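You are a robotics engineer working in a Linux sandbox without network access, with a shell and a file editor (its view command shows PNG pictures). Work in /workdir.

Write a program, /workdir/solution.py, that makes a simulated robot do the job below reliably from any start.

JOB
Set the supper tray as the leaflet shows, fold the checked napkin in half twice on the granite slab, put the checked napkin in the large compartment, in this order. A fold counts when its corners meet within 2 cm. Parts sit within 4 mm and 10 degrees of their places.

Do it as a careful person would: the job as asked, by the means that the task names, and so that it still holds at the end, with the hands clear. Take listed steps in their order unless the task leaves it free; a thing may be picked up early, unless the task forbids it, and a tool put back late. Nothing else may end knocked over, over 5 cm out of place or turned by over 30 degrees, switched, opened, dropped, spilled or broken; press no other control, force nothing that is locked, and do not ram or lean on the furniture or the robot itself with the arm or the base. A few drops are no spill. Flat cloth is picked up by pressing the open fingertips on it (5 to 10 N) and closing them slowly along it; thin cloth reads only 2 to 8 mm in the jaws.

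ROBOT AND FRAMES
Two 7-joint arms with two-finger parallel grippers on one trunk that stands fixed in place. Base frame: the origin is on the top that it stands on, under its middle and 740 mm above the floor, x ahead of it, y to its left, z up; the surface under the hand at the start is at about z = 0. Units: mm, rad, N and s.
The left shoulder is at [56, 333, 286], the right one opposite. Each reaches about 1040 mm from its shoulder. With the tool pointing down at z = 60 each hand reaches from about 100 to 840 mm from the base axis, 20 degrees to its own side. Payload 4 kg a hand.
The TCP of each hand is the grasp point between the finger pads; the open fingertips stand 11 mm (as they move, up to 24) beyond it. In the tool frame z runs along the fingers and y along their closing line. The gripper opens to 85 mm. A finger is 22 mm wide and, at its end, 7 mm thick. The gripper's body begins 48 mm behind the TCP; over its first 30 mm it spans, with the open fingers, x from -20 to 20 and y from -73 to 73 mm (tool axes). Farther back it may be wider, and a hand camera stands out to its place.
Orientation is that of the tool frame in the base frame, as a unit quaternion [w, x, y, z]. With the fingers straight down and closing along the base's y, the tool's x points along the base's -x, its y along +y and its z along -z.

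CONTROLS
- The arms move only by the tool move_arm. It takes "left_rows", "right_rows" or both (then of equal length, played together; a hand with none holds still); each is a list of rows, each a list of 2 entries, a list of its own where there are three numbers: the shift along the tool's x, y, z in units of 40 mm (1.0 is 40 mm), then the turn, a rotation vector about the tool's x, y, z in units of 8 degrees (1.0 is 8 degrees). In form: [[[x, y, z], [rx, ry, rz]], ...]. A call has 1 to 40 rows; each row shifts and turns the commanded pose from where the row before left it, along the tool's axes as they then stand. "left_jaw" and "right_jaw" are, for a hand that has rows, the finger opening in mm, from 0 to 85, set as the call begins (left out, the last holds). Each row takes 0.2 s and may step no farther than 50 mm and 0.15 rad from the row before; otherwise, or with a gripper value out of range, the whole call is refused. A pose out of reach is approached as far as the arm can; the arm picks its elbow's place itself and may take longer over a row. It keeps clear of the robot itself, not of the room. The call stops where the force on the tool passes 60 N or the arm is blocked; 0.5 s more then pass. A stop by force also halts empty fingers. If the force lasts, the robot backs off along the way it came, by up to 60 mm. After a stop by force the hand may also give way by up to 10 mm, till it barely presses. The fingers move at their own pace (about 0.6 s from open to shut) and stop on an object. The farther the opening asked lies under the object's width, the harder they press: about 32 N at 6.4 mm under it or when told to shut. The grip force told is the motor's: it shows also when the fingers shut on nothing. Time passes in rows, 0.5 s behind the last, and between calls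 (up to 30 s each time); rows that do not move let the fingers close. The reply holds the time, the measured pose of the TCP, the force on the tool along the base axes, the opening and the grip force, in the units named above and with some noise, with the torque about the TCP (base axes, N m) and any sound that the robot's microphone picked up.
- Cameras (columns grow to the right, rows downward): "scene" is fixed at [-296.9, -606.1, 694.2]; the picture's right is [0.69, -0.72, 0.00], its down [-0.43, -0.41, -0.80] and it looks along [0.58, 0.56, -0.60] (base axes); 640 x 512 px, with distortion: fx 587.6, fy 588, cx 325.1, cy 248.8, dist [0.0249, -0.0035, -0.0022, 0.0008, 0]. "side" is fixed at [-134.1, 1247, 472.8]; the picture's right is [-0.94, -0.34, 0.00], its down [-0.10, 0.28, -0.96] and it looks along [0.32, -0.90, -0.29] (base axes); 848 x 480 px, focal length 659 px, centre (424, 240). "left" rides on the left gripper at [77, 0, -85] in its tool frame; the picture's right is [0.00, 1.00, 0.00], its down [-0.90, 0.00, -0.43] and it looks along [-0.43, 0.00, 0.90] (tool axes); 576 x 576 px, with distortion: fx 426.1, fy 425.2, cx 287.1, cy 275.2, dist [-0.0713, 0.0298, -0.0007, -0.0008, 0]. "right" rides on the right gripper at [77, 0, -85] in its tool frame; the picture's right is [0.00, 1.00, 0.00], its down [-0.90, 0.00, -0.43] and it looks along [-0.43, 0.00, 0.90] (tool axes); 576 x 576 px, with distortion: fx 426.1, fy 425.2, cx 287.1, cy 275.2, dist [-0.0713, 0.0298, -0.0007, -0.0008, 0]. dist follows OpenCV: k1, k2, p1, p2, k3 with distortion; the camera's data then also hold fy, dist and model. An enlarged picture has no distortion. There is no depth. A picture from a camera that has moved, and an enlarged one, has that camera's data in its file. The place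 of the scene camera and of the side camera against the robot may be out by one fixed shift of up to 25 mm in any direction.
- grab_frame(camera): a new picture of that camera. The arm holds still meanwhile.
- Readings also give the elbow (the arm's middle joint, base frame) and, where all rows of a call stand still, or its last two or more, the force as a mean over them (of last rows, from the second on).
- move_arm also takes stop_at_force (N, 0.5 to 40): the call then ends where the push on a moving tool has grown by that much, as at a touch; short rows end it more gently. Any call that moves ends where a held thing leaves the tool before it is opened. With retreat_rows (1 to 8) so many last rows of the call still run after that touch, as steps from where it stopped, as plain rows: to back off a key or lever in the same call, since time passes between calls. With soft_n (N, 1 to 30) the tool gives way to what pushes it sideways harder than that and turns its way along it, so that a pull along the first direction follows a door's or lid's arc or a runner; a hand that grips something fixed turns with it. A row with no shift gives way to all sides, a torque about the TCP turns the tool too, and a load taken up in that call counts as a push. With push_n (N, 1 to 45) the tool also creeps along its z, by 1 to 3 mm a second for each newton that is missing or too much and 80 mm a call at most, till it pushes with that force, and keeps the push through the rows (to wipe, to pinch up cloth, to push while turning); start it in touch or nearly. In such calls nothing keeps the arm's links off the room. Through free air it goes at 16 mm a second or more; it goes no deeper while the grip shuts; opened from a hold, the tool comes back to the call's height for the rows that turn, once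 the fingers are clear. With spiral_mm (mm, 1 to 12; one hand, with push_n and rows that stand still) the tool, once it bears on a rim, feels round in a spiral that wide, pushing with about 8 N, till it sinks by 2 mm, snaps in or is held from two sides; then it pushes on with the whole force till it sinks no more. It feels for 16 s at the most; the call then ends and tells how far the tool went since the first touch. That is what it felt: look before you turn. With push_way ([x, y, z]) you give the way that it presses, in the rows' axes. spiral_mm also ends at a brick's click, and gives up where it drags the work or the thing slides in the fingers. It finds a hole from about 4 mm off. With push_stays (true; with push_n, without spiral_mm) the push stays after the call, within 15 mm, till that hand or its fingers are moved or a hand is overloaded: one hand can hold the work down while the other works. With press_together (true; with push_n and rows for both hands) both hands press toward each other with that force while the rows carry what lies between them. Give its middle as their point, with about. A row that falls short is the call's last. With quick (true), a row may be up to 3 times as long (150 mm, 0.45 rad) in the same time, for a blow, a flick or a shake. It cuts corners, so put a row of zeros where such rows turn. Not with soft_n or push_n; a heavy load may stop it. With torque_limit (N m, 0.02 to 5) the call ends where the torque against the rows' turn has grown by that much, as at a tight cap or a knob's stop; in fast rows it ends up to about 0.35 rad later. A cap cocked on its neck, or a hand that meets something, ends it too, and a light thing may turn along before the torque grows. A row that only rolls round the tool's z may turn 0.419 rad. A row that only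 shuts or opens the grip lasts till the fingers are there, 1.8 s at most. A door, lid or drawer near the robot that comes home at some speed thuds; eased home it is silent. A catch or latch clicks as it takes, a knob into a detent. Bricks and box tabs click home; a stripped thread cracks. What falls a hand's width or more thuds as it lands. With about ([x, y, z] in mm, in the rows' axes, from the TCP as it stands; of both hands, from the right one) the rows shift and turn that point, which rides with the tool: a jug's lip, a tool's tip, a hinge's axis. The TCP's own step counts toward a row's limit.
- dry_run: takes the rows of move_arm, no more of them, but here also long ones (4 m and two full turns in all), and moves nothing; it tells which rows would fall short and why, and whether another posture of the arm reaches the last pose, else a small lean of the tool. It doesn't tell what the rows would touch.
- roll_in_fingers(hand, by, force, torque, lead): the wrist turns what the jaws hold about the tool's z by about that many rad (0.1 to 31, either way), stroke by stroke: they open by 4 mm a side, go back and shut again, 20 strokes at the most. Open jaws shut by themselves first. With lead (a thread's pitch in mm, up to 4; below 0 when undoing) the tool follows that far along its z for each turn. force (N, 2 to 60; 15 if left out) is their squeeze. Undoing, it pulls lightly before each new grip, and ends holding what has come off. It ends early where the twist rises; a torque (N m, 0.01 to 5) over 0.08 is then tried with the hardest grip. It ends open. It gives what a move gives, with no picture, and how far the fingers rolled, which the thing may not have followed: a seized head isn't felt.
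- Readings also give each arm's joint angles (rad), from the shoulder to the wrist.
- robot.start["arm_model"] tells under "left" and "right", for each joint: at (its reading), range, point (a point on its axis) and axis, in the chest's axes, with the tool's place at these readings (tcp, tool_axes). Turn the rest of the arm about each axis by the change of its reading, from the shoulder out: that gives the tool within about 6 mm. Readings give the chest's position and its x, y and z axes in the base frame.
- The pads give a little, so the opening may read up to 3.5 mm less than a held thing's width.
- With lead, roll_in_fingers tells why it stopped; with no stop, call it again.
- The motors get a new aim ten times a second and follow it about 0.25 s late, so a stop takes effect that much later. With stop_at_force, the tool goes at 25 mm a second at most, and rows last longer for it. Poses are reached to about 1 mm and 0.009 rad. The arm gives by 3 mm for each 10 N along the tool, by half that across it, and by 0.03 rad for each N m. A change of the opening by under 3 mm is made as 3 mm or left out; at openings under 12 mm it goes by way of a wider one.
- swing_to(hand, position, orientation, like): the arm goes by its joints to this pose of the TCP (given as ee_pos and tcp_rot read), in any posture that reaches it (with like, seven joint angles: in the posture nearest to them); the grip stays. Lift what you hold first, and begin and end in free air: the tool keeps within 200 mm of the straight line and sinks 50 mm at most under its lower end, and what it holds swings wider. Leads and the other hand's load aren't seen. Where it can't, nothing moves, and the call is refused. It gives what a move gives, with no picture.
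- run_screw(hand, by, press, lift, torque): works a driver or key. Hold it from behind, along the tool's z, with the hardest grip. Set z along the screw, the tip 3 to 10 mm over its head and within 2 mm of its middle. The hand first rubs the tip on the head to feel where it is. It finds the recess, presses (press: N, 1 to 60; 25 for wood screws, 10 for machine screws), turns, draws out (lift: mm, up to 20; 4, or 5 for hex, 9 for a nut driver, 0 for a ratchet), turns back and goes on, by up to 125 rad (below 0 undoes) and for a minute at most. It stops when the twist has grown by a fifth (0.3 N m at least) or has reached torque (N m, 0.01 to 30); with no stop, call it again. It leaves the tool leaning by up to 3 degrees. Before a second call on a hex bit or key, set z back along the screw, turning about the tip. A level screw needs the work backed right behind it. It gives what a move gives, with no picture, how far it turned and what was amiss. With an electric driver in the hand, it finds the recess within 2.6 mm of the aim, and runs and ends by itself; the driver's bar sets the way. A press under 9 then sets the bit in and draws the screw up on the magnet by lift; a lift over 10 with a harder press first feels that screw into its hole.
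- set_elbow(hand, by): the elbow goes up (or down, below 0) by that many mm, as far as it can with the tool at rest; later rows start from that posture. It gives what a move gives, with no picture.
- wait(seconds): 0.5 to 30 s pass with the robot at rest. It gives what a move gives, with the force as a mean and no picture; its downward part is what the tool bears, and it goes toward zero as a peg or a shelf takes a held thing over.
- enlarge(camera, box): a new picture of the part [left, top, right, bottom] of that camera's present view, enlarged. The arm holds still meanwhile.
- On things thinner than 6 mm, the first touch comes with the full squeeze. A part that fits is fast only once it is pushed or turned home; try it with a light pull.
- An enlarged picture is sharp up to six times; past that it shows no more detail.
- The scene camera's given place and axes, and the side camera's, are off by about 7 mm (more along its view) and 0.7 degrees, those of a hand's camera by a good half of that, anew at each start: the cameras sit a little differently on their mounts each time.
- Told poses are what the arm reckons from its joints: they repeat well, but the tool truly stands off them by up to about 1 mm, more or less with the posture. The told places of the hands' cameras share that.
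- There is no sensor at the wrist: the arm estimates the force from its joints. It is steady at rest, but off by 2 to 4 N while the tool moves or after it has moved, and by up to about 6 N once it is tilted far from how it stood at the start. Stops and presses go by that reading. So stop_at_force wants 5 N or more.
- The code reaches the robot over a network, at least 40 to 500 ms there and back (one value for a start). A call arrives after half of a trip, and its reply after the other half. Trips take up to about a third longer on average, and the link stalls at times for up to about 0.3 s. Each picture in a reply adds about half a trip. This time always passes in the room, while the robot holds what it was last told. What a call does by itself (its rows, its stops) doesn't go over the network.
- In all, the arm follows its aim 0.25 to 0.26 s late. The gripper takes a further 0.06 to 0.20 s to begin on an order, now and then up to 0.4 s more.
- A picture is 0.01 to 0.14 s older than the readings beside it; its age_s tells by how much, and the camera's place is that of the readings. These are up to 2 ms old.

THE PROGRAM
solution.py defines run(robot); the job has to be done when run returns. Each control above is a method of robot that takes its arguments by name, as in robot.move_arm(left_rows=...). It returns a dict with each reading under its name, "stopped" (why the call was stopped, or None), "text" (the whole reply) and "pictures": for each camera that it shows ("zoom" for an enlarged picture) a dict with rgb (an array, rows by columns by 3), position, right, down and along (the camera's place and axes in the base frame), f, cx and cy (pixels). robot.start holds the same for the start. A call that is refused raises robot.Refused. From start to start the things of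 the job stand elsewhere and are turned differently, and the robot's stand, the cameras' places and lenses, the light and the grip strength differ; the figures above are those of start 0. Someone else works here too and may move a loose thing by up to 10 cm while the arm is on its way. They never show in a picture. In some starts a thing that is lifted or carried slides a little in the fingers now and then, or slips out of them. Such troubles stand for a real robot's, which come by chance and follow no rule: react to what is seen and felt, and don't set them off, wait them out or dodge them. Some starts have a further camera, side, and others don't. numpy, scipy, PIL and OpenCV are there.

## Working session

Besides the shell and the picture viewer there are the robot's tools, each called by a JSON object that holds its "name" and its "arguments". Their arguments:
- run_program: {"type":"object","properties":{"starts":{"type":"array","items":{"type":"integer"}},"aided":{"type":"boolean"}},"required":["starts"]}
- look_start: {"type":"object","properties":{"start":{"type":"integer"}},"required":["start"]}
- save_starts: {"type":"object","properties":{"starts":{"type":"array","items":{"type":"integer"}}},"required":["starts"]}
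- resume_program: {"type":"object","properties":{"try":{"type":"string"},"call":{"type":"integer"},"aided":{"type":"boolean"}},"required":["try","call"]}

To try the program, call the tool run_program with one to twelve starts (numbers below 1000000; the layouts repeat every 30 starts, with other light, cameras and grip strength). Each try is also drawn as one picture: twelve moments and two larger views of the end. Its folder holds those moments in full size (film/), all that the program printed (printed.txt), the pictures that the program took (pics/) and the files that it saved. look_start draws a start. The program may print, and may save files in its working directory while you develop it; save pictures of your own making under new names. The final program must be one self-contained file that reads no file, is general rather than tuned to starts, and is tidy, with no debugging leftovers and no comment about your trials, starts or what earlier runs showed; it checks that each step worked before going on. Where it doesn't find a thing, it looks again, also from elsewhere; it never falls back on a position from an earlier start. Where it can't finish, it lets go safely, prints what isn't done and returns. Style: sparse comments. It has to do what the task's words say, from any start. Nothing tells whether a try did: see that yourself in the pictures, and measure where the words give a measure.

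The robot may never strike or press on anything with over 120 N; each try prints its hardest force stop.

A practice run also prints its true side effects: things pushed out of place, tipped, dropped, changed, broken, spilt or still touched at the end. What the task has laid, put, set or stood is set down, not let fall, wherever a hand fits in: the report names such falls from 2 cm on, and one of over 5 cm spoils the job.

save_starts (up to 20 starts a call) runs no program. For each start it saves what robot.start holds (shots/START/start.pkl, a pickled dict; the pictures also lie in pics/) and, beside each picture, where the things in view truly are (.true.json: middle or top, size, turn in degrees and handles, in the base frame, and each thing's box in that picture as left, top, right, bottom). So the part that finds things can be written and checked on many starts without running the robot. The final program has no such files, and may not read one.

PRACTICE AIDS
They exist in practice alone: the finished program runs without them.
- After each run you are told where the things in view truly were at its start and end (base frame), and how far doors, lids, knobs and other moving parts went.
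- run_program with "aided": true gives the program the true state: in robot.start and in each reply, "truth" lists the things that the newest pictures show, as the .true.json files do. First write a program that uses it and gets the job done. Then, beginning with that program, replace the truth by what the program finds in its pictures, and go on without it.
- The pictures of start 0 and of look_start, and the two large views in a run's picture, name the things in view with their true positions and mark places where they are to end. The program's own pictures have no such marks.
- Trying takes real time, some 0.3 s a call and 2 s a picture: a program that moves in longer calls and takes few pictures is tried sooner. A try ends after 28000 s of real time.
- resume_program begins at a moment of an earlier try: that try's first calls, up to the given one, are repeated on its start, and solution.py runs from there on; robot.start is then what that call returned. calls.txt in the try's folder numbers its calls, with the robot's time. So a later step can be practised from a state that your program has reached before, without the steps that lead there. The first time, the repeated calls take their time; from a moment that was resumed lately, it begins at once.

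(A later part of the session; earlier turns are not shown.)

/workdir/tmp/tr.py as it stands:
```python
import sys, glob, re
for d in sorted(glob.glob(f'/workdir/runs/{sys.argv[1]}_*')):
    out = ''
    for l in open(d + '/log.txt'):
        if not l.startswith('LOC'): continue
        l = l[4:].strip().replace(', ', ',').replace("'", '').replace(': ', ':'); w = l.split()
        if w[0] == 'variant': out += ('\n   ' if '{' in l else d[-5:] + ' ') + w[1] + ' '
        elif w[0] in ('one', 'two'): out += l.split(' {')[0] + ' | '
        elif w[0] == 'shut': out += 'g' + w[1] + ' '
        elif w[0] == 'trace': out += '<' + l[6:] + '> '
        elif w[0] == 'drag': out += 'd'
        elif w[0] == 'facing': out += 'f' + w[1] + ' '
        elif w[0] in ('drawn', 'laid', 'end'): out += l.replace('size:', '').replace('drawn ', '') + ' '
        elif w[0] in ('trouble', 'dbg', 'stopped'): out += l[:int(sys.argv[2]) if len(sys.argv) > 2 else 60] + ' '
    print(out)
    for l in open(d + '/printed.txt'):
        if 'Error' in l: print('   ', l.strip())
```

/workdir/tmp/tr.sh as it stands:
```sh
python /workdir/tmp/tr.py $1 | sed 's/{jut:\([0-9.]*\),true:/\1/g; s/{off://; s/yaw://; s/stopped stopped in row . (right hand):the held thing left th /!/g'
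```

```bash
cd /workdir; cut -c1-250 dev/w4.py dev/w5.py; for r in 058 059 060; do echo == $r; bash tmp/tr.sh $r | sed 's/one.*two/two/; s/,.ext.*//' | cut -c1-200; done 2>&1 | cut -c1-200 | head -130
```

```text
TUNE = dict(jut=22, deep=12, jaw=40, press=70, high=300, zoom=0, back=0, tend=28)
DR = [0]
_drag = Napkin.drag
def _drag2(N, *a, **k):
    log('LOC drag'); return _drag(N, *a, **k)
Napkin.drag = _drag2
def draw_corner(N, want, press):
    for left in range(3, -1, -1):
        N.see_rim(6); inward = N.inward; tip = N.corner(-inward)
        jut, spin = (N.rim - tip) @ inward, wrap(heading(-inward) - heading(tip - N.centre))
        if abs(jut - want) < 3.5 and abs(spin) < 10 or not left: return tip + jut * inward, jut
        point = tip + press * unit(N.centre - tip)
        shift = (N.rim - point) @ inward + press - want; shift = (shift + np.sign(shift)) * inward
        N.drag(point, shift, [np.cross(UP, inward)], [spin])
        N.look(N.centre + shift - 30 * inward, 420)
def swivel_corner(N, side, leeway, jut):
    inward, yaw = N.inward, N.outline.yaw
    def strain(spot):
        poses = (scoop(spot, inward)[1], tips_at(spot + 30 * inward, 0, 0), tips_at(spot + 150 * inward, heading(inward), 0, 0))
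        return max(map(N.hand.chain.stretch, poses)) + norm(spot - N.rim) / 1000
    goal = min((N.rim + by * N.aside for by in np.linspace(-leeway, leeway, 9)), key=strain)
    arm = N.corner(side) - N.centre
    goal, spin = goal + (norm(arm) - jut) * inward, wrap(heading(-inward) - heading(arm))
    N.drag(N.centre, goal - N.centre, [way(yaw + 45), way(yaw + 135)], [spin, spin - 360 * np.sign(spin)] if abs(spin) > 120 else [spin])
    N.look(goal - 30 * inward, 420)
def lay3(self, box, facings, foot, jut):
    chain, inward, options = self.hand.chain, self.inward, []
    arm = foot + TUNE['deep'] * inward - self.centre; high = TUNE['high']; hang = 115 + norm(arm)
    skew = wrap(heading(arm) - heading(-inward))
    for facing, flip, lean in product(facings, (90, -90), (TUNE['tend'], 16, 6)):
        end = box + (norm(arm) - TUNE['back']) * way(facing)
        lift = [chain.eased(tips_at(at(foot + far * inward, z), heading(-inward), flip, tilt)) for far, z, tilt in ((15, 60, 35), (45, 120, 20), (90, 195, 0), (140, high, 0))]
        down = [chain.eased(tips_at(at(end - far * way(facing), z + box[2]), facing - skew, flip, min(tilt, lean))) for far, z, tilt in ((hang + 40, high, 0), (hang + 40, hang + 45, 0), (hang + 17, hang + 15, 0), (140, 134, 0), (80, 72, 5), (40, 40, 
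        if min(norm((p - chain.base)[:2]) for p, _ in subdivide(lift[-1], down, 40)) > 190:
            options.append((abs(wrap(facing - heading(-inward))) / 400 + (28 - lean) / 60, scoop(foot, inward, jut, -flip, TUNE['jaw'], TUNE['deep']) + lift + down))
    C = own()[self.order][[2, 0, 1, 3]]
    _note(self, 'drawn', jut=round(float(jut), 1), true=[(int(round((self.rim - c) @ inward)), int(round(c[2]))) for c in C]); self.C0 = own()
    return options
def transport(N, box, facings):
    hand, jaw = N.hand, TUNE['jaw']
    for more in (0, 5):
        path = N.reach(lay3(N, box, facings, *draw_corner(N, TUNE['jut'] + more, TUNE['press'])), jaw, ('tray',))
        hand.move(path[1:2], step=15, settle=1); hand.move(path[2:5], step=3); hand.stay(jaw=0); log('LOC shut', hand.gap)
        if 2.3 < hand.gap < 4.5: break
        hand.stay(jaw=jaw); hand.move(path[3::-1], step=6); N.look(N.centre, 420)
    else: raise Trouble('no grip')
    if TUNE['zoom']:
        for a, b in ((5, 9), (9, 11), (11, 13), (13, 14), (14, 17)):
            hand.move(path[a:b], step=25); TAG[0] = 'z'; zoom_at(hand, 'scene', at(hand.pose[0], max(hand.pose[0][2] - 110, 30)), 380)
    else: hand.move(path[5:], step=25)
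    hand.stay(jaw=22); p, r = hand.pose
    hand.move([(p + 8 * UP - 12 * r[:, 2], r), (p + 70 * UP - 25 * r[:, 2], r)], step=25)
    N.look(box, 330); f = way(heading(path[-1][0] - path[-6][0])); off = at(TRUTH['checked napkin']['centre'], 0) - box
    _note(N, 'laid', off=ri([off @ f, off @ np.cross(UP, f)]), yaw=ri((N.outline.yaw - N.room.tray[2] + 45) % 90 - 45), size=ri(N.outline.size))
def series(N, variants):
    base = dict(TUNE); TUNE.update(variants[0])
    swivel_corner(N, N.inward - N.aside, 50, TUNE['jut'])
    for i, v in enumerate(variants):
        TUNE.clear(); TUNE.update(base); TUNE.update(v); log('LOC variant', v)
        box = at(N.centre, 2); box += (125 - (box - N.rim) @ N.inward) * N.inward
        if i < len(variants) - 1: transport(N, box, [heading(-N.inward)])
        else: transport(N, N.room.on_tray(COMPARTMENT), N.room.tray[2] + np.array([45, 135, -45, -135]))
        if not os.environ.get('MOCK') and (spread() > 35 or N.outline.size.min() < 140): return
def run(robot):
    T = setup2(robot); N = Napkin(T); log('LOC variant', start_no() % 30); i = (start_no() - 13680) // 30 % 12
    j = (16, 22, 28)
    try: N.first_fold(); N.second_fold(); series(N, [dict(jut=j[i % 3], zoom=1), dict(jut=j[(i + 1) % 3]), dict(jut=j[(i + 2) % 3], zoom=1)])
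    except Trouble as e: log('LOC trouble', e)
TUNE = dict(jut=14, deep=12, jaw=40, press=48, high=255, zoom=0, land=54, inset=50, edge=3)
_drag = Napkin.drag
def _drag2(N, *a, **k):
    log('LOC drag'); return _drag(N, *a, **k)
Napkin.drag = _drag2
def lay3(self, box, facings, foot, jut):
    chain, inward, options = self.hand.chain, self.inward, []
    offset = (foot - self.centre) @ np.cross(UP, -inward); high = TUNE['high']
    for facing, flip, lean in product(facings, (90, -90), (28, 18, 8)):
        end = box + (81 - jut - TUNE['deep'] + 2) * way(facing) + offset * way(facing + 90)
        lift = [chain.eased(tips_at(at(foot + far * inward, z), heading(-inward), flip, tilt)) for far, z, tilt in ((15, 60, 35), (45, 120, 20), (90, 195, 0), (110, high, 0))]
        down = [chain.eased(tips_at(at(end - far * way(facing), z + box[2]), facing, flip, min(tilt, lean))) for far, z, tilt in ((190, high, 0), (190, 190, 0), (150, 148, 0), (80, 72, 5), (40, 40, 12), (12, 22, 22), (0, 14, 28))]
        if min(norm((p - chain.base)[:2]) for p, _ in subdivide(lift[-1], down, 40)) > 190:
            options.append((abs(wrap(facing - heading(-inward))) / 400 + (28 - lean) / 60, scoop(foot, inward, jut, -flip, TUNE['jaw'], TUNE['deep']) + lift + down))
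    C = own()[self.order][[2, 0, 1, 3]]
    _note(self, 'drawn', jut=round(float(jut), 1), true=[(int(round((self.rim - c) @ inward)), int(round(c[2]))) for c in C]); self.C0 = own()
    return options
def transport(N, side, box, facings):
    hand, jaw = N.hand, TUNE['jaw']
    for more in (0, 2, -2):
        path = N.reach(lay3(N, box, facings, *N.draw_over(side, TUNE['inset'], TUNE['jut'] + more, TUNE['press'])), jaw, ('tray',))
        hand.move(path[1:2], step=15, settle=1); hand.move(path[2:5], step=3); hand.stay(jaw=0); log('LOC shut', hand.gap)
        if 2.45 < hand.gap < 3.55: break
        hand.stay(jaw=jaw); hand.move(path[3::-1], step=6); N.drag(N.centre, 25 * N.inward, [np.cross(UP, N.inward)]); N.look(N.centre, 420)
    else: raise Trouble('no grip')
    if TUNE['zoom']:
        for a, b in ((5, 9), (9, 11), (11, 13), (13, 14), (14, 17)):
            hand.move(path[a:b], step=25); TAG[0] = 'z'; zoom_at(hand, 'scene', at(hand.pose[0], max(hand.pose[0][2] - 80, 30)), 330)
    else: hand.move(path[5:], step=25)
    log('LOC shut', hand.gap)
    hand.stay(jaw=22); p, r = hand.pose
    hand.move([(p + 8 * UP - 12 * r[:, 2], r), (p + 70 * UP - 25 * r[:, 2], r)], step=25)
    N.look(box, 330); f = way(heading(path[-1][0] - path[-6][0])); off = at(TRUTH['checked napkin']['centre'], 0) - box
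    _note(N, 'laid', off=ri([off @ f, off @ np.cross(UP, f)]), yaw=ri((N.outline.yaw - N.room.tray[2] + 45) % 90 - 45), size=ri(N.outline.size))
def series(N, variants):
    base = dict(TUNE); TUNE.update(variants[0])
    if TUNE['edge'] == 3: N.swivel(N.inward, 80); side = N.aside
    else: N.swivel(-N.aside, 80); side = -N.aside
    for i, v in enumerate(variants):
        TUNE.clear(); TUNE.update(base); TUNE.update(v); log('LOC variant', {k: x for k, x in v.items() if k != 'zoom'})
        box = at(N.centre, 2); box += (110 - (box - N.rim) @ N.inward) * N.inward
        if i < len(variants) - 1: transport(N, side, box, [heading(-N.inward)])
        else: transport(N, side, N.room.on_tray(COMPARTMENT), N.room.tray[2] + np.array([90, 0, -90]))
        if not os.environ.get('MOCK') and (spread() > 30 or N.outline.size.min() < 140): return
def run(robot):
    T = setup2(robot); N = Napkin(T); log('LOC variant', start_no() % 30); i = (start_no() - 13680) // 30 % 12
    j, s = (10, 13), (56, 66)
    try: N.first_fold(); N.second_fold(); series(N, [dict(jut=j[(i + k) % 2], inset=s[(i // 2 + k) % 2], deep=14) for k in range(2)])
    except Trouble as e: log('LOC trouble', e)
== 058
13681 1 dg1.5 two [-3,-2] [6,0] [-5,2] sp 11 t50 | d
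   {jut:16,zoom:1} [1,4] [-4,-3] [5,3] sp 11 t39 14.4[(10,11),(9,10),(14,10),(5,9)]} f179 g2.4 laid [0,0] [-4,-9] [60,92] sp 119 t40 [11,-5],35,[182,164]} 
13713 3 dg1.7 two [-2,1] [4,-4] [0,1] sp 8 t34 | d
   {jut:22,zoom:1} [2,0] [-5,0] [1,0] sp 7 t34 21.6[(18,10),(16,10),(23,8),(17,7)]} f179 g3.1 laid [2,1] [0,1] [0,1] sp 2 t35 [21,2],45,[158,161]} 
   {jut:28} dd[3,1] [1,0] [2,1] sp 3 t35 27.4[(28,9),(25,8),(27,5),(26,1)]} f179 g3.1 laid [2,0] [-4,0] [15,3] sp 19 t36 [12,-1],-41,[159,164]} 
   {jut:16,zoom:1} d[4,0] [-1,-1] [33,2] sp 34 t36 12.8[(13,11),(9,10),(14,3),(-20,9)]} f-133 g3.1 laid [-1,-1] [-10,-10] [9,21] sp 36 t29 [18,-8],9,[162,166]} 
13763 23 dg1.6 two [-4,3] [-2,-2] [-11,-7] sp 13 t31 | d
   {jut:28,zoom:1} [4,1] [0,3] [4,14] sp 15 t33 24.9[(25,10),(21,9),(25,7),(21,6)]} f-91 g8.0 d[4,-4] [5,-3] [28,8] sp 29 t34 31.8[(42,4),(38,1),(37,1),(14,1)]} f-91 g3.2 laid [1,-1] [3,0] [31,7] sp 3
   {jut:16} d[5,-1] [6,0] [30,9] sp 32 t36 12.7[(22,12),(17,4),(16,5),(-9,9)]} f-91 g3.5 laid [11,-3] [22,2] [34,13] sp 37 t34 [10,-3],-26,[160,159]} 
13770 0 dg1.6 two [2,5] [3,2] [-2,9] sp 9 t31 | d
   {jut:16,zoom:1} [0,-5] [-2,-3] [5,-8] sp 9 t32 14.5[(34,2),(34,2),(36,1),(29,1)]} f-91 g3.2 laid [1,-8] [4,-13] [9,-19] sp 21 t32 [7,4],-24,[156,159]} 
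   {jut:22} d[1,-8] [5,-12] [9,-17] sp 19 t32 18.6[(42,1),(41,2),(37,1),(33,1)]} f-91 g3.6 laid [1,-9] [6,-9] [66,-16] sp 68 t33 [0,2],-22,[159,159]} 
13802 2 dg1.6 two [-2,9] [1,3] [-4,1] sp 9 t30 | d
   {jut:22,zoom:1} [7,-5] [1,-4] [3,0] sp 9 t30 21.8[(19,9),(12,10),(18,8),(16,7)]} f-90 g3.2 laid [6,-5] [4,-3] [24,6] sp 25 t30 [19,5],-43,[161,160]} 
   {jut:28} d[6,-5] [6,-3] [28,6] sp 29 t30 26.8[(35,8),(29,9),(29,1),(7,1)]} f-91 g3.6 laid [3,-5] [12,2] [46,1] sp 46 t28 [9,6],-38,[161,159]} 
13843 13 ddg1.6 two [-1,6] [-2,0] [-8,1] sp 9 t32 | d
   {jut:28,zoom:1} d[3,-5] [2,-1] [9,1] sp 9 t32 25.8[(52,2),(49,1),(50,1),(43,1)]} f-91 g2.3 [2,-7] [4,-7] [3,3] sp 10 t32 32.5[(57,1),(55,2),(53,1),(53,1)]} f-91 g3.6 laid [18,-18] [24,-15] [32,13] 
   {jut:16} d[20,-14] [27,-11] [29,19] sp 35 t40 15.2[(31,9),(11,8),(4,8),(2,9)]} f-91 g2.9 laid [25,-12] [23,-9] [22,-18] sp 28 t37 [-1,-7],-14,[149,159]} 
   {jut:22,zoom:1} dd[28,-2] [32,5] [34,-3] sp 34 t47 24.7[(22,11),(-6,17),(-10,9),(-12,9)]} f-46 g3.1 laid [-4,-15] [17,-4] [10,-9] sp 24 t35 [13,0],14,[158,146]} 
13867 7 dg1.7 two [-2,5] [1,3] [-6,0] sp 8 t31 | d
   {jut:16,zoom:1} d[5,-3] [1,-4] [6,2] sp 8 t31 14.9[(29,8),(24,8),(28,6),(23,4)]} f-91 g3.1 laid [5,-1] [10,5] [24,14] sp 28 t30 [13,4],-34,[157,160]} 
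   {jut:22} ddd[4,0] [6,4] [30,17] sp 34 t26 22.3[(21,23),(17,21),(15,8),(-9,9)]} f-91 g2.3 d[5,-2] [7,-2] [1,13] sp 16 t26 30.2[(40,9),(35,9),(33,1),(39,1)]} f-91 g4.0 laid [4,1] [-4,6] [49,20] sp 55
13896 6 dg1.5 two [0,0] [7,-6] [1,-1] sp 9 t65 | d
   {jut:22,zoom:1} [0,0] [-10,1] [-1,1] sp 10 t51 20.8[(12,11),(12,10),(22,8),(13,7)]} f179 g10.5 d[1,-2] [4,0] [22,0] sp 22 t48 26.6[(24,14),(23,13),(20,1),(2,1)]} f179 g3.6 laid [-1,0] [-4,-2] [43,5
13924 4 dddg1.5 two [14,7] [14,0] [15,20] sp 25 t37 | d
   {jut:28,zoom:1} [-5,-14] [-10,-9] [2,-24] sp 24 t38 24.8[(15,10),(20,9),(25,7),(13,7)]} f179 g2.9 laid [-5,-16] [-7,-15] [3,-26] sp 26 t37 [17,3],-45,[162,159]} 
   {jut:16} d[-6,-16] [-7,-15] [2,-27] sp 27 t37 15.2[(7,11),(12,11),(13,5),(4,8)]} f179 g2.9 laid [-11,-17] [-16,-16] [76,47] sp 112 t36 [8,0],32,[196,156]} 
13961 11 dg1.6 two [-5,5] [-1,3] [-8,-3] sp 9 t30 | d
   {jut:16,zoom:1} [7,-2] [3,-3] [4,7] sp 10 t31 19.5[(17,10),(10,10),(15,9),(13,6)]} f-91 g3.2 laid [7,-1] [4,-5] [26,2] sp 26 t34 [17,-2],-41,[159,158]} 
   {jut:22} d[7,-1] [6,-3] [25,6] sp 26 t34 25.4[(26,6),(19,7),(20,1),(1,1)]} f-92 g4.0 laid [6,-2] [5,-8] [15,1] sp 15 t30 [14,5],41,[161,157]} 
   {jut:28,zoom:1} d[5,-4] [3,-8] [29,-1] sp 29 t30 27.4[(34,10),(29,9),(31,1),(5,1)]} f-46 g3.2 laid [-2,-3] [-4,4] [4,-14] sp 20 t27 [2,2],19,[158,163]} 
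13985 5 dg1.7 two [-1,-6] [8,-10] [-3,-6] sp 13 t36 | d
   {jut:22,zoom:1} [-3,5] [-13,3] [-2,7] sp 13 t38 22.9[(10,11),(13,10),(23,8),(12,7)]} f179 g2.9 laid [-6,3] [-14,2] [15,8] sp 30 t31 [23,0],44,[164,161]} 
   {jut:28} d[-5,3] [-11,2] [16,8] sp 28 t31 26.6[(12,12),(18,10),(24,1),(-3,9)]} f180 g3.1 laid [-8,2] [-19,8] [28,3] sp 47 t31 [21,9],35,[168,162]} 
14018 8 dg1.7 two [-4,5] [1,1] [-7,-4] sp 9 t29 | d!
   {jut:28,zoom:1} [7,-1] [0,-2] [3,7] sp 9 t29 27.9[(27,9),(21,9),(28,7),(24,4)]} f-91 g9.1 d[1,-2] [0,-3] [35,-2] sp 35 t32 33.6[(37,1),(36,2),(37,1),(2,1)]} f-91 g3.6 laid [-1,-6] [-2,-8] [43,0] sp
== 059
14041 1 dg1.6 two [1,-2] [9,-4] [3,6] sp 12 t42 | d
   {jut:11,inset:42} d[0,-4] [-2,-12] [7,-6] sp 12 t43 10.8[(8,12),(8,11),(10,10),(1,9)]} f179 g2.8 laid [-1,-5] [-7,-11] [5,-7] sp 13 t47 [-1,26],-2,[115,161]} 
14073 3 ddg1.5 two [-2,-2] [8,-10] [2,-4] sp 13 t58 | d
   {jut:14,inset:42} d[-1,2] [-9,-8] [-3,-2] sp 13 t55 13.0[(8,11),(9,10),(17,9),(11,8)]} f179 g3.2 laid [-3,0] [-15,-8] [-3,-3] sp 17 t46 [-6,16],-2,[145,163]} 
   {jut:17,inset:52} d!d[-1,-1] [-12,-11] [-1,-3] sp 16 t43 16.5[(5,12),(6,11),(17,9),(6,8)]} f179 g3.2 laid [-1,0] [-16,-10] [0,-2] sp 19 t37 [5,1],11,[165,144]} 
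   {jut:11,inset:62} d[-2,2] [-18,-2] [1,3] sp 20 t41 9.9[(5,11),(7,10),(23,5),(4,8)]} f-91 g2.4 dd[-2,1] [-19,0] [-2,3] sp 19 t38 15.7[(8,10),(10,10),(27,4),(10,8)]} f-91 g3.2 laid [0,-1] [6,-18] [-1
14123 23 dg1.5 two [-2,6] [-1,2] [-8,2] sp 8 t32 | d
   {jut:17,inset:42} d[7,1] [3,1] [3,7] sp 8 t33 16.6[(19,8),(12,9),(16,7),(16,5)]} f-91 g10.8 ddd[7,-1] [4,0] [4,6] sp 8 t33 18.9[(22,6),(15,7),(18,5),(18,3)]} f-91 g4.8 dd[8,-6] [8,-5] [8,-1] sp 10 
14130 0 dg1.6 two [0,6] [-3,-3] [-8,-3] sp 12 t31 | d
   {jut:11,inset:52} dd[6,-2] [-2,3] [0,8] sp 12 t32 10.0[(13,11),(7,10),(15,9),(13,8)]} f-91 g2.8 laid [6,-3] [-1,3] [1,9] sp 13 t36 [5,2],2,[158,161]} 
   {jut:14,inset:62} d[7,-3] [0,2] [1,8] sp 13 t36 11.8[(18,10),(11,9),(18,6),(17,6)]} f-91 g2.8 laid [6,-5] [0,-1] [5,5] sp 10 t35 [5,1],3,[158,161]} 
   {jut:17,inset:42} d[6,-5] [0,-1] [4,5] sp 10 t36 16.2[(21,10),(15,9),(21,7),(17,7)]} f-91 g3.2 laid [5,-4] [2,-1] [9,1] sp 9 t30 [0,-1],2,[166,157]} 
14162 2 dg1.6 two [-4,5] [0,-1] [-7,-6] sp 11 t29 | d!
   {jut:14,inset:52} d[5,3] [0,0] [-3,8] sp 9 t29 13.1[(16,10),(11,10),(16,8),(19,5)]} f-91 g3.1 laid [4,2] [-1,1] [-2,11] sp 11 t25 [3,2],2,[160,158]} 
   {jut:17,inset:62} dd[4,2] [-1,1] [-1,11] sp 11 t29 17.0[(25,8),(21,8),(26,6),(26,3)]} f-91 g3.1 laid [3,0] [-4,5] [1,13] sp 13 t34 [9,2],6,[163,158]} 
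   {jut:11,inset:42} dd[3,-1] [-2,-2] [4,3] sp 8 t27 12.8[(22,8),(19,8),(24,3),(18,1)]} f-91 g10.9 ddd[0,1] [-4,-2] [1,0] sp 5 t28 13.6[(19,4),(19,3),(23,1),(18,1)]} f-91 g9.9 ddd[5,-4] [3,-10] [6,-5]
14203 13 dg1.5 two [-3,2] [-25,-9] [-32,-9] sp 34 t30 | d
   {jut:17,inset:52} d[3,3] [-5,26] [-4,33] sp 33 t28 15.6[(12,10),(9,7),(17,8),(17,7)]} f-91 g4.0 laid [4,1] [-5,25] [-3,34] sp 34 t28 [12,-5],5,[160,165]} 
14227 7 dg1.5 two [0,7] [-5,1] [-13,-5] sp 18 t36 | d
   {jut:11,inset:62} d[8,-2] [3,3] [-2,11] sp 16 t36 10.8[(16,11),(8,10),(13,8),(18,6)]} f-91 g2.8 laid [10,-3] [0,6] [-3,15] sp 22 t33 [5,-3],-3,[161,145]} 
   {jut:14,inset:42} d[9,-4] [-1,5] [-3,15] sp 22 t33 13.6[(18,11),(9,10),(18,8),(20,6)]} f-91 g2.8 laid [9,-5] [1,4] [14,22] sp 27 t35 [6,-1],4,[140,159]} 
   {jut:17,inset:52} dddd[18,-4] [9,-5] [4,5] sp 18 t30 16.2[(5,11),(-13,12),(-4,12),(1,9)]} f-91 g2.8 laid [13,-3] [7,-2] [5,9] sp 14 t46 [5,-31],-13,[165,113]} 
14256 6 dg1.5 two [-3,-5] [6,-9] [-7,-5] sp 14 t33 | d
   {jut:14,inset:62} d[-5,2] [-9,-7] [-4,6] sp 14 t32 14.4[(10,11),(15,8),(19,6),(14,6)]} f180 g3.3 laid [-4,0] [-9,-8] [-2,10] sp 19 t31 [9,6],1,[161,161]} 
   {jut:17,inset:42} d[-3,0] [-9,-8] [-2,10] sp 19 t31 16.2[(13,10),(16,7),(22,4),(15,5)]} f180 g3.0 laid [0,-3] [-196,6] t45 [-21,17],1,[117,195]} 
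14284 4 dddg1.6 two [2,-2] [6,-1] [4,14] sp 16 t33 | d
   {jut:17,inset:62} d[-2,-3] [0,-8] [14,-5] sp 16 t32 18.1[(20,10),(22,8),(19,8),(6,8)]} f179 g12.0 dd[-2,-6] [0,-10] [14,-8] sp 16 t32 20.5[(21,7),(23,4),(21,4),(7,8)]} f179 g3.5 laid [-2,-4] [1,-6]
14321 11 dg1.5 two [1,8] [-2,5] [-5,9] sp 10 t32 | d
   {jut:11,inset:42} dd[7,-2] [4,1] [9,4] sp 10 t33 11.5[(17,10),(10,10),(13,9),(8,8)]} f-90 g2.7 laid [8,-3] [3,1] [8,0] sp 9 t30 [5,1],7,[160,159]} 
   {jut:14,inset:52} dd[11,-8] [8,-8] [12,-10] sp 16 t32 14.2[(21,9),(10,9),(13,8),(9,8)]} f-90 g2.3 dd[9,-7] [5,-5] [8,-7] sp 11 t31 19.4[(30,7),(21,8),(25,6),(22,5)]} f-90 g2.7 laid [9,-7] [5,-7] [7
   {jut:17,inset:62} d[7,-8] [3,-8] [5,-4] sp 11 t32 16.7[(32,1),(25,5),(29,2),(27,1)]} f-90 g3.0 laid [1,-5] [2,-5] [5,3] sp 9 t31 [8,4],8,[161,156]} 
14345 5 dg1.5 two [-1,1] [2,-9] [-2,-1] sp 10 t47 | d
   {jut:14,inset:42} dd[2,0] [-8,-4] [0,0] sp 11 t48 13.3[(10,11),(8,10),(18,9),(10,8)]} f179 g2.7 laid [3,-3] [-15,-1] [-4,2] sp 18 t46 [-5,18],3,[165,118]} 
14378 8 dg1.6 two [-2,8] [0,3] [-8,-3] sp 13 t35 | d
   {jut:17,inset:42} d[8,-1] [3,-1] [-1,7] sp 12 t35 16.7[(20,9),(12,10),(17,9),(21,5)]} f-91 g3.2 laid [8,-5] [2,4] [10,14] sp 19 t29 [6,-3],7,[159,159]} 
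   {jut:11,inset:52} dd[7,-5] [4,-1] [8,6] sp 11 t28 11.3[(22,10),(15,9),(18,5),(14,7)]} f-91 g2.8 laid [4,-3] [3,-1] [48,26] sp 55 t41 [0,9],6,[150,164]} 
== 060
14401 1 dg1.5 two [-7,-3] [7,-12] [-87,-42] sp 98 t40 | d!
   {jut:10,inset:56,deep:14} d[7,3] [-5,12] [92,47] sp 104 t41 10.5[(-83,11),(14,31),(2,10),(9,9)]} f179 g11.6 dd[8,2] [-4,13] [94,50] sp 107 t39 12.4[(-83,11),(16,26),(4,10),(12,9)]} f179 g2.9 g2.9 l
14433 3 dg1.5 two [-3,-5] [17,-2] [5,-9] sp 20 t37 | d
   {jut:13,inset:56,deep:14} d[3,5] [-16,1] [-5,7] sp 19 t37 12.2[(10,12),(20,13),(2,10),(4,9)]} f179 g2.7 g2.7 laid [6,1] [-10,-5] [3,1] sp 17 t39 [1,0],-2,[157,160]} 
   {jut:10,inset:66,deep:14} d[6,1] [-10,-4] [2,3] sp 17 t34 9.0[(0,12),(12,9),(-4,10),(2,9)]} f-91 g2.3 dd[6,3] [-8,-3] [5,4] sp 15 t35 11.2[(4,12),(16,12),(3,10),(8,9)]} f-91 g2.7 g2.7 laid [-3,8] [
14483 23 dg1.6 two [-4,-5] [-25,-2] [-27,-8] sp 28 t28 | d
   {jut:10,inset:66,deep:14} d![4,5] [26,2] [28,6] sp 29 t27 10.8[(-13,12),(-11,10),(11,9),(15,5)]} f-91 g2.1 dd[6,4] [30,-3] [34,1] sp 34 t28 10.4[(-14,12),(-10,11),(14,10),(20,6)]} f-91 g2.1 dd[6,4]
14490 0 ddg1.7 two [-6,-4] [-20,-2] [-25,-1] sp 25 t38 | d
   {jut:13,inset:66,deep:14} d[5,5] [20,3] [25,2] sp 25 t38 12.1[(-6,13),(-1,11),(14,10),(19,4)]} f-91 g2.7 g3.7 laid [28,-19] [41,-24] [44,-22] sp 49 t33 [-2,-2],2,[154,160]} 
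14522 2 dg1.5 two [-5,-4] [-27,0] [-31,-3] sp 31 t27 | d
   {jut:10,inset:56,deep:14} d[5,4] [27,1] [31,3] sp 31 t27 9.7[(-17,13),(-13,11),(9,11),(14,8)]} f-91 g2.0 dd[6,2] [31,-7] [37,-5] sp 37 t28 12.4[(-14,13),(-8,11),(16,10),(22,3)]} f-91 g2.0 dd[6,1] [
14563 13 dg1.8 two [-8,-4] [202,-30] t41 | trouble the napkin doesnt lie as it should,it measures 160 b 
14587 7 d!g1.6 two [-9,-3] [220,-26] t48 | trouble the napkin doesnt lie as it should,it measures 159 b 
14616 6 dg1.6 two [-6,-2] [26,4] [14,2] sp 33 t36 | d
   {jut:13,inset:66,deep:14} d[6,2] [-25,-5] [-13,-2] sp 32 t35 13.2[(7,21),(19,7),(-12,10),(-6,9)]} f180 g2.0 dd[6,2] [-20,-5] [-8,-5] sp 27 t36 16.0[(10,15),(22,9),(-4,10),(2,9)]} f180 g2.9 g3.2 lai
   {jut:10,inset:56,deep:14} d[6,0] [-21,-10] [-8,-12] sp 29 t36 9.5[(2,15),(15,8),(-12,10),(-6,9)]} f-91 g2.0 dd[5,0] [-9,-7] [2,-15] sp 16 t34 11.7[(9,18),(20,20),(6,10),(11,9)]} f-91 g2.9 g3.6 laid
14644 4 dg1.7 two [-1,-7] [5,5] [-92,-57] sp 115 t41 | d!
   {jut:10,inset:56,deep:14} dd[1,6] [-4,-7] [88,68] sp 118 t40 9.4[(-77,11),(15,20),(10,10),(11,9)]} f179 g2.5 g2.5 laid [19,-17] [-176,-133] t49 [-25,6],-1,[134,203]} 
14681 11 dg1.6 two [-12,-1] [-10,-9] [-29,4] sp 29 t42 | d
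   {jut:13,inset:56,deep:14} dd[12,1] [10,9] [32,-7] sp 33 t30 13.0[(-14,12),(8,15),(6,11),(18,4)]} f-91 g2.6 g2.6 laid [10,0] [-243,16] t51 [-29,-13],-7,[202,130]} 
14705 5 dg1.7 two [-5,-7] [15,-4] [4,-1] sp 20 t36 | d
   {jut:10,inset:66,deep:14} d[6,7] [-13,3] [-3,1] sp 19 t35 9.9[(8,21),(18,21),(-1,10),(5,9)]} f179 g2.6 g2.6 laid [3,4] [-11,-8] [0,-11] sp 18 t35 [5,-4],3,[162,163]} 
   {jut:13,inset:56,deep:14} d[3,5] [-11,-8] [0,-11] sp 19 t35 11.4[(4,10),(15,10),(1,10),(4,9)]} f-92 g2.6 g2.6 laid [-2,1] [9,-11] [11,0] sp 16 t31 [2,-4],1,[162,161]} 
14738 8 dg1.5 two [-9,-1] [-14,5] [-29,9] sp 30 t32 | d
   {jut:13,inset:66,deep:14} dd[9,2] [15,-5] [31,-11] sp 33 t30 12.1[(-10,13),(5,11),(11,10),(20,5)]} f-91 g2.7 g3.4 laid [12,-5] [21,-14] [38,-19] sp 42 t34 [0,-4],0,[160,156]} 
```

```bash
cd /workdir; cut -c1-330 dev/z0.py | sed -n 1,54p | grep -n -i -E "edge|TUNE =|def " ; for f in z1 z2 z3 z4 z5 z6; do echo "# $f"; grep -h -E "^V ?=|edge" dev/$f.py | cut -c1-300 | head -4; done; grep -l -i "edge" runs/04[0-8]_*/log.txt | wc -l; for r in 036 037 038 039 040 042 043 045 046 047 048; do echo $r $(grep -h "LOC variant" runs/${r}_*/log.txt | cut -c12-90 | sed 's/^ *[0-9]* //' | sort | uniq -c | tr -s ' ' | tr '\n' ';' | cut -c1-420); done
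```

```text
1:def setup2(robot):
8:def spread(): return int(round(max(norm((a - b)[:2]) for a, b in combinations(own(), 2))))
10:def _note(N, tag, **k):
29:def _look2(N, near, dist, z):
32:def whole(robot, steps=3):
43:    def _e(H, options, gap, spare=(), margin=4.0):
50:def _use1(T, hand):
# z1
V = [{}, dict(tilt2=0), dict(a2=20, top2=50, depth=32), dict(a2=45, theta=35), dict(top2=100, theta=35, depth=20), dict(theta=30, tilt2=15, depth=32),
# z2
V = [{}, Q(6), Q(3), Q(2), Q(3), Q(2), Q(6, ahead=1), Q(3, ahead=1), Q(2, ahead=1), Q(2, k=1, last=-8), Q(1, k=0.6, last=-5), Q(2, k=1, last=-8, ahead=1)]
# z3
V = [dict(f=3), dict(f=4), dict(f=3, kind='u'), dict(f=4, kind='u'), dict(f=4, kind='d', j2=34), dict(f=2, kind='d', j2=34)]
# z4
    grip = self.edge(start + a*aside, ahead) + jaw/2*ahead; m = (grip - start) @ ahead
# z5
# z6
21
036 6 [1, 2, 0, 3]; 6 [3, 2, 0, 1];
037 1 {'a2': 20, 'top2': 50, 'depth': 32}; 1 {'a2': 45, 'theta': 35}; 1 {'ahead': 1, 'quick': 1, 'step': 45}; 1 {'ahead': 1, 'quick': 1, 'step': 60, 'h': 10}; 1 {'ahead': 1, 'quick': 1, 'step': 80}; 1 {'quick': 1, 'step': 60, 'depth': 32}; 1 {'theta': 30, 'tilt2': 15, 'depth': 32}; 1 {'theta': 35, 'quick': 1, 'step': 45}; 1 {'tilt2': 0}; 1 {'top2': 100, 'theta': 35, 'depth': 20}; 2 {};
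038 1 {};
039 1 {'depth': 26, 'still': 1}; 2 {'depth': 36, 'still': 1}; 2 {'depth': 40}; 1 {'mode': 'edge', 'depth': 30, 'spare': 16, 'still': 1}; 2 {'mode': 'edge', 'depth': 36, 'spare': 10}; 2 {'mode': 'scoop', 'jut': 25, 'deep': 10, 'tend': 25}; 2 {'mode': 'scoop'};
040 1 {'quick': 1, 'step': 100, 'n': 1, 'k': 0.6, 'last': -5}; 1 {'quick': 1, 'step': 100, 'n': 2, 'ahead': 1}; 1 {'quick': 1, 'step': 100, 'n': 2, 'k': 1, 'last': -8, 'ahead': 1}; 1 {'quick': 1, 'step': 100, 'n': 2, 'k': 1, 'last': -8}; 2 {'quick': 1, 'step': 100, 'n': 2}; 1 {'quick': 1, 'step': 100, 'n': 3, 'ahead': 1}; 2 {'quick': 1, 'step': 100, 'n': 3}; 1 {'quick': 1, 'step': 100, 'n': 6, 'ahead': 1}; 1 {'quick': 1
042 1 {'f': 2, 'kind': 'd', 'j2': 34}; 1 {'f': 3, 'kind': 'u'}; 1 {'f': 3}; 1 {'f': 4, 'kind': 'd', 'j2': 34}; 1 {'f': 4, 'kind': 'u'}; 1 {'f': 4};
043 1 {'h': 10}; 1 {'p': 100, 'phi': 30}; 1 {'p': 100, 'phi': 36, 'h': 14}; 1 {'p': 120, 'phi': 28, 'h': 25}; 1 {'p': 140, 'phi': 35}; 1 {'p': 50, 'phi': 26, 'h': 14, 'tilt': 50, 'tend': 45}; 1 {'p': 50, 'phi': 26}; 1 {'p': 74, 'phi': 30, 'h': 10}; 1 {'p': 74, 'phi': 30, 'tilt': 47, 'tend': 45, 'h': 14}; 1 {'p': 74, 'phi': 30}; 1 {'tilt': 55, 'tend': 50, 'h': 14}; 1 {};
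045 3 {'a': 62}; 9 {};
046 4 {'g2': 0.22, 'edge': 3, 'sign': -1, 'back2': 40, 'last': 0}; 4 {'g2': 0.33, 'edge': 3, 'back2': 40, 'last': 0, 'eu': -8}; 4 {'g2': 0.33, 'edge': 4, 'sign': -1, 'back2': 40};
047 4 {'a': 45, 'phi': 32}; 4 {'a': 75}; 4 {};
048 4 {'a': 45, 'phi': 32}; 4 {'a': 75}; 4 {};
```

```bash
cd /workdir; bash tmp/tr.sh 046 | tr -d '\n' | sed 's/   \({\|[0-9]\)/\n\1/g' | sed 's/one.*two/two/' | cut -c1-220; echo; bash tmp/tr.sh 045 | tr -d '\n' | sed 's/   \({\|[0-9]\)/\n\1/g' | sed 's/one.*two/two/' | cut -c1-200; echo; for r in 045 046; do f=$(ls runs/${r}_*/solution.py | head -1); grep -n -A32 "def put_away" $f | head -48 | cut -c1-200; done | head -60
```

```text
0 g[1.5,2.0] one  1-3 [-25,-15] 2-4 [-36,6] top 34 | 
1 g[2.1] two  K1 [1,4] K2 [-2,12] K4 [-1,9] sp 12 top 39 | 
3 g[2.0] one  1-3 [-53,-16] 2-4 [7,2] top 41 | 
23 g[1.7] one  1-3 [-15,-39] 2-4 [35,19] top 42 | 
2 g[2.0,2.0] two  K1 [5,-4] K2 [9,-2] K4 [0,-6] sp 10 top 37 | !
4 g[2.1] two  K1 [-4,4] K2 [-6,1] K4 [-9,2] sp 9 top 28 | 
6 g[2.0] two  K1 [10,-3] K2 [2,-5] K4 [50,-215] sp 220 top 43 | 
7 g[2.0,2.0] two  K1 [0,-1] K2 [3,-3] K4 [-8,-3] sp 11 top 36 | 
5 g[1.9] one  1-3 [-1,-2] 2-4 [-12,37] top 48 | 
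9 g[2.0] two  K1 [2,1] K2 [-9,-7] K4 [23,-274] sp 275 top 40 | 
12 g[1.9] two  K1 [-4,1] K2 [-7,-12] K4 [35,-244] sp 248 top 42 | 
13 g[1.9,1.9] two  K1 [5,-4] K2 [4,-6] K4 [-5,-14] sp 15 top 38 | 


0 g[2.1,2.1] two  K1 [6,-2] K2 [-5,-2] K4 [-23,-4] sp 29 top 41 | 
1 g[2.1] two  K1 [7,-3] K2 [-20,-47] K4 [3,7] sp 59 top 40 | 
2 g[2.0,2.0] two  K1 [6,-2] K2 [9,-7] K4 [-4,-10] sp 13 top 35 | 
3 g[2.1] two  K1 [-3,-4] K2 [1,4] K4 [-14,5] sp 15 top 36 | 
5 g[1.9] one  1-3 [-78,-28] 2-4 [20,11] top 50 | 
7 g[2.0,2.0] two  K1 [-1,2] K2 [3,-3] K4 [-12,-1] sp 15 top 40 | 
9 g[2.0] two  K1 [2,2] K2 [-58,-15] K4 [-4,9] sp 63 top 33 | 
13 g[2.2,2.2] two  K1 [5,0] K2 [-1,-1] K4 [-16,-4] sp 21 top 38 | 
23 g[1.9] two  K1 [4,-10] K2 [7,9] K4 [1,5] sp 19 top 33 | 
4 g[2.0] one  1-3 [-51,-48] 2-4 [-16,-20] top 36 | 
6 g[2.0] two  K1 [4,1] K2 [-4,24] K4 [-5,18] sp 24 top 27 | 
12 g[1.9] two  K1 [-3,1] K2 [3,4] K4 [-17,5] sp 20 top 31 | trouble the napkin wasnt seen whole 

1580:    def put_away(self):
1581-        """Takes the folded napkin by its last fold, lets it hang and trails it into the compartment."""
1582-        box, hand = self.room.on_tray(COMPARTMENT), self.table.nearest(self.table.slab)[0]
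1583-        grip, inward, jut = self.draw_over(hand, self.onward, TUNE['jut'], CLOTH + 2)
1584-        self.note('c-drawn', [], jut=round(float(jut), 1))
1585-        options = []
1586-        for facing, flip in product(self.room.tray[2] + np.array([90, 0, -90, 180]), (90, -90)):
1587-            end, back = box + TUNE['land'] * way(facing), -way(facing)
1588-            path = self.scoop(grip, inward, jut, -flip, 40, TUNE['deep'])
1589-            path += [hand.chain.eased(tips_at(at(grip + far * inward, z), heading(-inward), flip, tilt))
1590-                     for far, z, tilt in ((15, 60, 35), (45, 120, 20), (90, 195, 0))]
1591-            path += [hand.chain.eased(tips_at(at(end + far * back, z), facing, flip, tilt))
1592-                     for far, z, tilt in ((235, 195, 9), (185, 155, 15), (70, 60, 30), (25, 32, 20), (0, 12, TUNE['tend']))]
1593-            options.append((abs(wrap(facing - heading(-inward))) / 400, path, facing))
1594-        best = hand.easiest(options, 40, LOW + ("tray",))
1595-        if best is None:
1596-            raise Trouble("the compartment is out of reach")
1597-        path = best[1]
1598-        hand.travel(path, jaw=40)
1599-        hand.move(path[1:2], step=15, settle=1)
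1600-        hand.move(path[2:5], step=3)
1601-        hand.stay(jaw=0)
1602-        self.note('c-shut', [hand], facing=round(best[2]))
1603-        hand.move(path[5:8], step=25)
1604-        self.note('c-up', [hand])
1605-        stop = hand.move(path[8:], step=25)
1606-        self.note('c-held', [hand], stop=stop)
1607-        let_go([hand])
1608-        self.look(hand, box, 330, TRAY_FLOOR + 7)
1609-
1610-import os, time, pickle
1611-from itertools import combinations
1612-np.set_printoptions(precision=1, suppress=True, linewidth=200)
1589:    def put_away(self):
1590-        """Takes the folded napkin by its last fold, lets it hang and trails it into the compartment."""
1591-        box, hand = self.room.on_tray(COMPARTMENT), self.table.nearest(self.table.slab)[0]
1592-        rim, inward = self.rim(self.onward)
1593-        centre, loose = at(self.outline.centre, 0), self.onward if TUNE['edge'] == 3 else self.ahead
1594-        spin = wrap(heading(-inward) - self.outline.yaw - 90 * np.round(wrap(heading(loose) - self.outline.yaw) / 90))
1595-        shift = ((rim - centre) @ inward + 95) * inward
1596-        self.drag(hand, centre, shift, [way(self.outline.yaw), way(self.outline.yaw + 90)], [spin] + [spin - 360 * np.sign(spin)] * bool(abs(spin) > 135))
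1597-        self.look(hand, centre + shift, 400, CLOTH + 2)
1598-        self.note('c-turned', [], yaw=round(wrap(4 * (self.outline.yaw - heading(inward))) / 4, 1))
1599-        grip, inward, jut = self.draw_over(hand, inward, TUNE['jut'], CLOTH + 2)
1600-        self.note('c-drawn', [], jut=round(float(jut), 1))
1601-        options = []
1602-        for facing, flip in product(self.room.tray[2] + np.array([90, 0, -90, 180]), (90, -90)):
1603-            end, back = box + TUNE['land'] * way(facing), -way(facing)
1604-            path = self.scoop(grip, inward, jut, -flip, TUNE['jaw3'], TUNE['deep'])
1605-            path += [hand.chain.eased(tips_at(at(grip + far * inward, z), heading(-inward), flip, tilt))
1606-                     for far, z, tilt in ((15, 60, 35), (45, 120, 20), (90, 195, 0))]
1607-            path += [hand.chain.eased(tips_at(at(end + far * back, z), facing, flip, tilt))
1608-                     for far, z, tilt in ((190, 190, 9), (150, 148, 15), (70, 62, 30), (25, 32, 25), (0, 14, TUNE['tend']))]
1609-            if min(norm((p - hand.chain.base)[:2]) for p, _ in subdivide(path[7], path[8:], 40)) > 190:
1610-                options.append((abs(wrap(facing - heading(-inward))) / 400, path, facing))
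1611-        best = hand.easiest(options, TUNE['jaw3'], LOW + ("tray",))
1612-        if best is None:
1613-            raise Trouble("the compartment is out of reach")
1614-        path = best[1]
1615-        hand.travel(path, jaw=TUNE['jaw3'])
```

```bash
cd /workdir; for r in 039 040 043 044 045 046 047 048; do for d in runs/${r}_*; do a=$(grep -h -E "LOC (two|c-shut|end)" $d/log.txt | cut -c5-120 | sed "s/ {'size.*//; s/, /,/g; s/'//g" | tr '\n' '|'); case "$a" in *end*) echo "$r $(grep -h 'LOC variant' $d/log.txt | cut -c12-60| sed "s/, /,/g; s/'//g") $a" | cut -c1-260;; esac; done; done | head -60
```

```text
048  1 {} two [12,7] [13,0] [18,24] sp 30 t42|end [8,-11] [5,-16] [26,-18] sp 32 t33 {off: [-6,13],size: [156,175]}|
048  3 {} two [1,3] [5,-7] [4,2] sp 11 t55|end [5,0] [-4,-5] [6,-2] sp 10 t42 {off: [-7,4],size: [160,171]}|
048  2 {a: 45,phi: 32} two [-3,5] [-6,3] [-10,3] sp 10 t33|end [1,-6] [4,-7] [10,-9] sp 13 t28 {off: [14,9],size: [156,158]}|
048  4 {a: 45,phi: 32} two [1,3] [3,-7] [1,4] sp 11 t47|end [3,-2] [-4,-3] [8,-2] sp 12 t46 {off: [-4,2],size: [157,174]}|
048  6 {a: 45,phi: 32} two [1,2] [4,0] [0,8] sp 9 t53|end [0,1] [-1,-4] [10,2] sp 13 t47 {off: [-2,-1],size: [157,159]}|
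048  7 {a: 45,phi: 32} two [2,5] [-1,4] [-7,2] sp 9 t32|end [0,-5] [2,-6] [7,-6] sp 9 t29 {off: [6,7],size: [158,158]}|
048  9 {a: 75} two [4,-1] [1,-2] [2,15] sp 17 t47|end [-5,1] [-8,-1] [-7,-17] sp 18 t33 {off: [-7,14],size: [158,165]}|
```

```bash
cd /workdir; for r in $(seq -w 15 47); do n=$(grep -l -E "LOC (c-shut|end)" runs/0${r}_*/log.txt 2>/dev/null | wc -l); [ $n -gt 0 ] && echo "0$r $n $(grep -h -A1 'def put_away' $(ls runs/0${r}_*/solution.py | head -1) | tail -1 | cut -c1-140)"; done; for r in 033 034 035 036 037 038 039 040 045 046; do for d in runs/${r}_*; do a=$(grep -h -E "LOC (two|c-shut|end)" $d/log.txt 2>/dev/null| cut -c5-150 | sed "s/, /,/g; s/'//g" | tr '\n' '|'); case "$a" in *c-shut*) echo "$r $(grep -h 'LOC variant' $d/log.txt | cut -c12-60| sed "s/, /,/g; s/'//g") $a" | cut -c1-330;; esac; done; done | head -30
```

```text
020 1 
021 6 
022 11 
032 1 
038 1         """Takes the folded napkin by its last fold, lets it hang and trails it into the compartment."""
039 7         """Takes the folded napkin by its last fold, lets it hang and trails it into the compartment."""
045 9         """Takes the folded napkin by its last fold, lets it hang and trails it into the compartment."""
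046 5         """Takes the folded napkin by its last fold, lets it hang and trails it into the compartment."""
038  {} two  K1 [-10,-5] K2 [-7,0] K4 [-5,-4] sp 11 top 32 |c-shut [10.4] K1 [-10,-6] K2 [-6,-1] K4 [-5,-12] sp 13 top 31 {facing: -91}|
039  {mode: scoop} two  K1 [-8,-6] K2 [-4,-3] K4 [-4,-9] sp 10 top 35 |c-shut [10.9] K1 [-8,-7] K2 [-4,-4] K4 [-4,-9] sp 11 top 42 {facing: -91}|
039  {depth: 40} two  K1 [-11,-5] K2 [-12,5] K4 [-10,3] sp 13 top 31 |c-shut [3.2] K1 [-11,-5] K2 [-12,1] K4 [-9,-13] sp 16 top 37 {facing: -91}|
039  {depth: 36,still: 1} two  K1 [-14,-2] K2 [-8,-6] K4 [-7,-5] sp 14 top 27 |c-shut [11.2] K1 [-14,-2] K2 [-7,-7] K4 [-7,-10] sp 14 top 43 {facing: -91}|
039  {mode: edge,depth: 36,spare: 10} two  K1 [-14,-4] K2 [-13,-7] K4 [-8,-10] sp 15 top 30 |c-shut [2.1] K1 [-18,-5] K2 [-27,-11] K4 [-18,-11] sp 29 top 39 {facing: 89}|
039  {mode: scoop,jut: 25,deep: 10,tend: two  K1 [-12,-4] K2 [0,-9] K4 [0,-10] sp 13 top 31 |c-shut [3.9] K1 [-12,-3] K2 [0,-9] K4 [1,-10] sp 15 top 49 {facing: -91}|
039  {mode: edge,depth: 30,spare: 16,stil two  K1 [-10,-5] K2 [-8,-2] K4 [-4,-6] sp 11 top 31 |c-shut [2.9] K1 [-13,-6] K2 [-22,-9] K4 [-10,-11] sp 24 top 35 {facing: -1}|
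039  {depth: 36,still: 1} two  K1 [-5,-4] K2 [0,7] K4 [-9,6] sp 12 top 36 |c-shut [7.1] K1 [-5,-4] K2 [0,7] K4 [-9,4] sp 12 top 37 {facing: 89}|
045  0 {} two  K1 [6,-2] K2 [-5,-2] K4 [-23,-4] sp 29 top 41 |c-shut [4.8] K1 [6,-2] K2 [-5,-2] K4 [-22,-6] sp 28 top 46 {facing: -91}|
045  1 {} two  K1 [7,-3] K2 [-20,-47] K4 [3,7] sp 59 top 40 |c-shut [3.9] K1 [7,-2] K2 [-20,-46] K4 [4,12] sp 63 top 49 {facing: -91}|
045  2 {} two  K1 [6,-2] K2 [9,-7] K4 [-4,-10] sp 13 top 35 |c-shut [4.1] K1 [6,-2] K2 [10,-6] K4 [-3,-12] sp 14 top 48 {facing: -91}|
045  3 {} two  K1 [-3,-4] K2 [1,4] K4 [-14,5] sp 15 top 36 |c-shut [4.5] K1 [-3,-4] K2 [0,4] K4 [-15,4] sp 16 top 49 {facing: -1}|
045  7 {} two  K1 [-1,2] K2 [3,-3] K4 [-12,-1] sp 15 top 40 |c-shut [4.4] K1 [-2,1] K2 [2,-3] K4 [-12,-1] sp 14 top 49 {facing: -91}|
045  13 {} two  K1 [5,0] K2 [-1,-1] K4 [-16,-4] sp 21 top 38 |c-shut [11.2] K1 [5,1] K2 [-1,-1] K4 [-16,-5] sp 22 top 50 {facing: -91}|
045  23 {} two  K1 [4,-10] K2 [7,9] K4 [1,5] sp 19 top 33 |c-shut [4.5] K1 [4,-10] K2 [8,8] K4 [2,4] sp 18 top 47 {facing: -91}|
045  6 {a: 62} two  K1 [4,1] K2 [-4,24] K4 [-5,18] sp 24 top 27 |c-shut [4.0] K1 [4,1] K2 [-3,24] K4 [-3,18] sp 24 top 51 {facing: -91}|
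045  12 {a: 62} two  K1 [-3,1] K2 [3,4] K4 [-17,5] sp 20 top 31 |c-shut [3.6] K1 [-3,2] K2 [2,5] K4 [-16,3] sp 18 top 51 {facing: -1}|
046  1 {g2: 0.33,edge: 3,back2: 40,last: 0 two  K1 [1,4] K2 [-2,12] K4 [-1,9] sp 12 top 39 |c-shut [13.2] K1 [1,-3] K2 [-1,-8] K4 [-5,-10] sp 11 top 49 {facing: -91}|
046  2 {g2: 0.33,edge: 4,sign: -1,back2: 4 two  K1 [5,-4] K2 [9,-2] K4 [0,-6] sp 10 top 37 |c-shut [2.8] K1 [-10,2] K2 [-12,-5] K4 [-12,7] sp 14 top 40 {facing: -91}|
046  4 {g2: 0.33,edge: 4,sign: -1,back2: 4 two  K1 [-4,4] K2 [-6,1] K4 [-9,2] sp 9 top 28 |c-shut [2.8] K1 [7,2] K2 [2,3] K4 [3,5] sp 7 top 45 {facing: -92}|
046  7 {g2: 0.33,edge: 4,sign: -1,back2: 4 two  K1 [0,-1] K2 [3,-3] K4 [-8,-3] sp 11 top 36 |c-shut [2.8] K1 [-9,5] K2 [-8,3] K4 [-8,14] sp 16 top 42 {facing: -91}|
046  13 {g2: 0.22,edge: 3,sign: -1,back2:  two  K1 [5,-4] K2 [4,-6] K4 [-5,-14] sp 15 top 38 |c-shut [3.2] K1 [-3,3] K2 [-5,4] K4 [3,13] sp 13 top 38 {facing: -91}|
```

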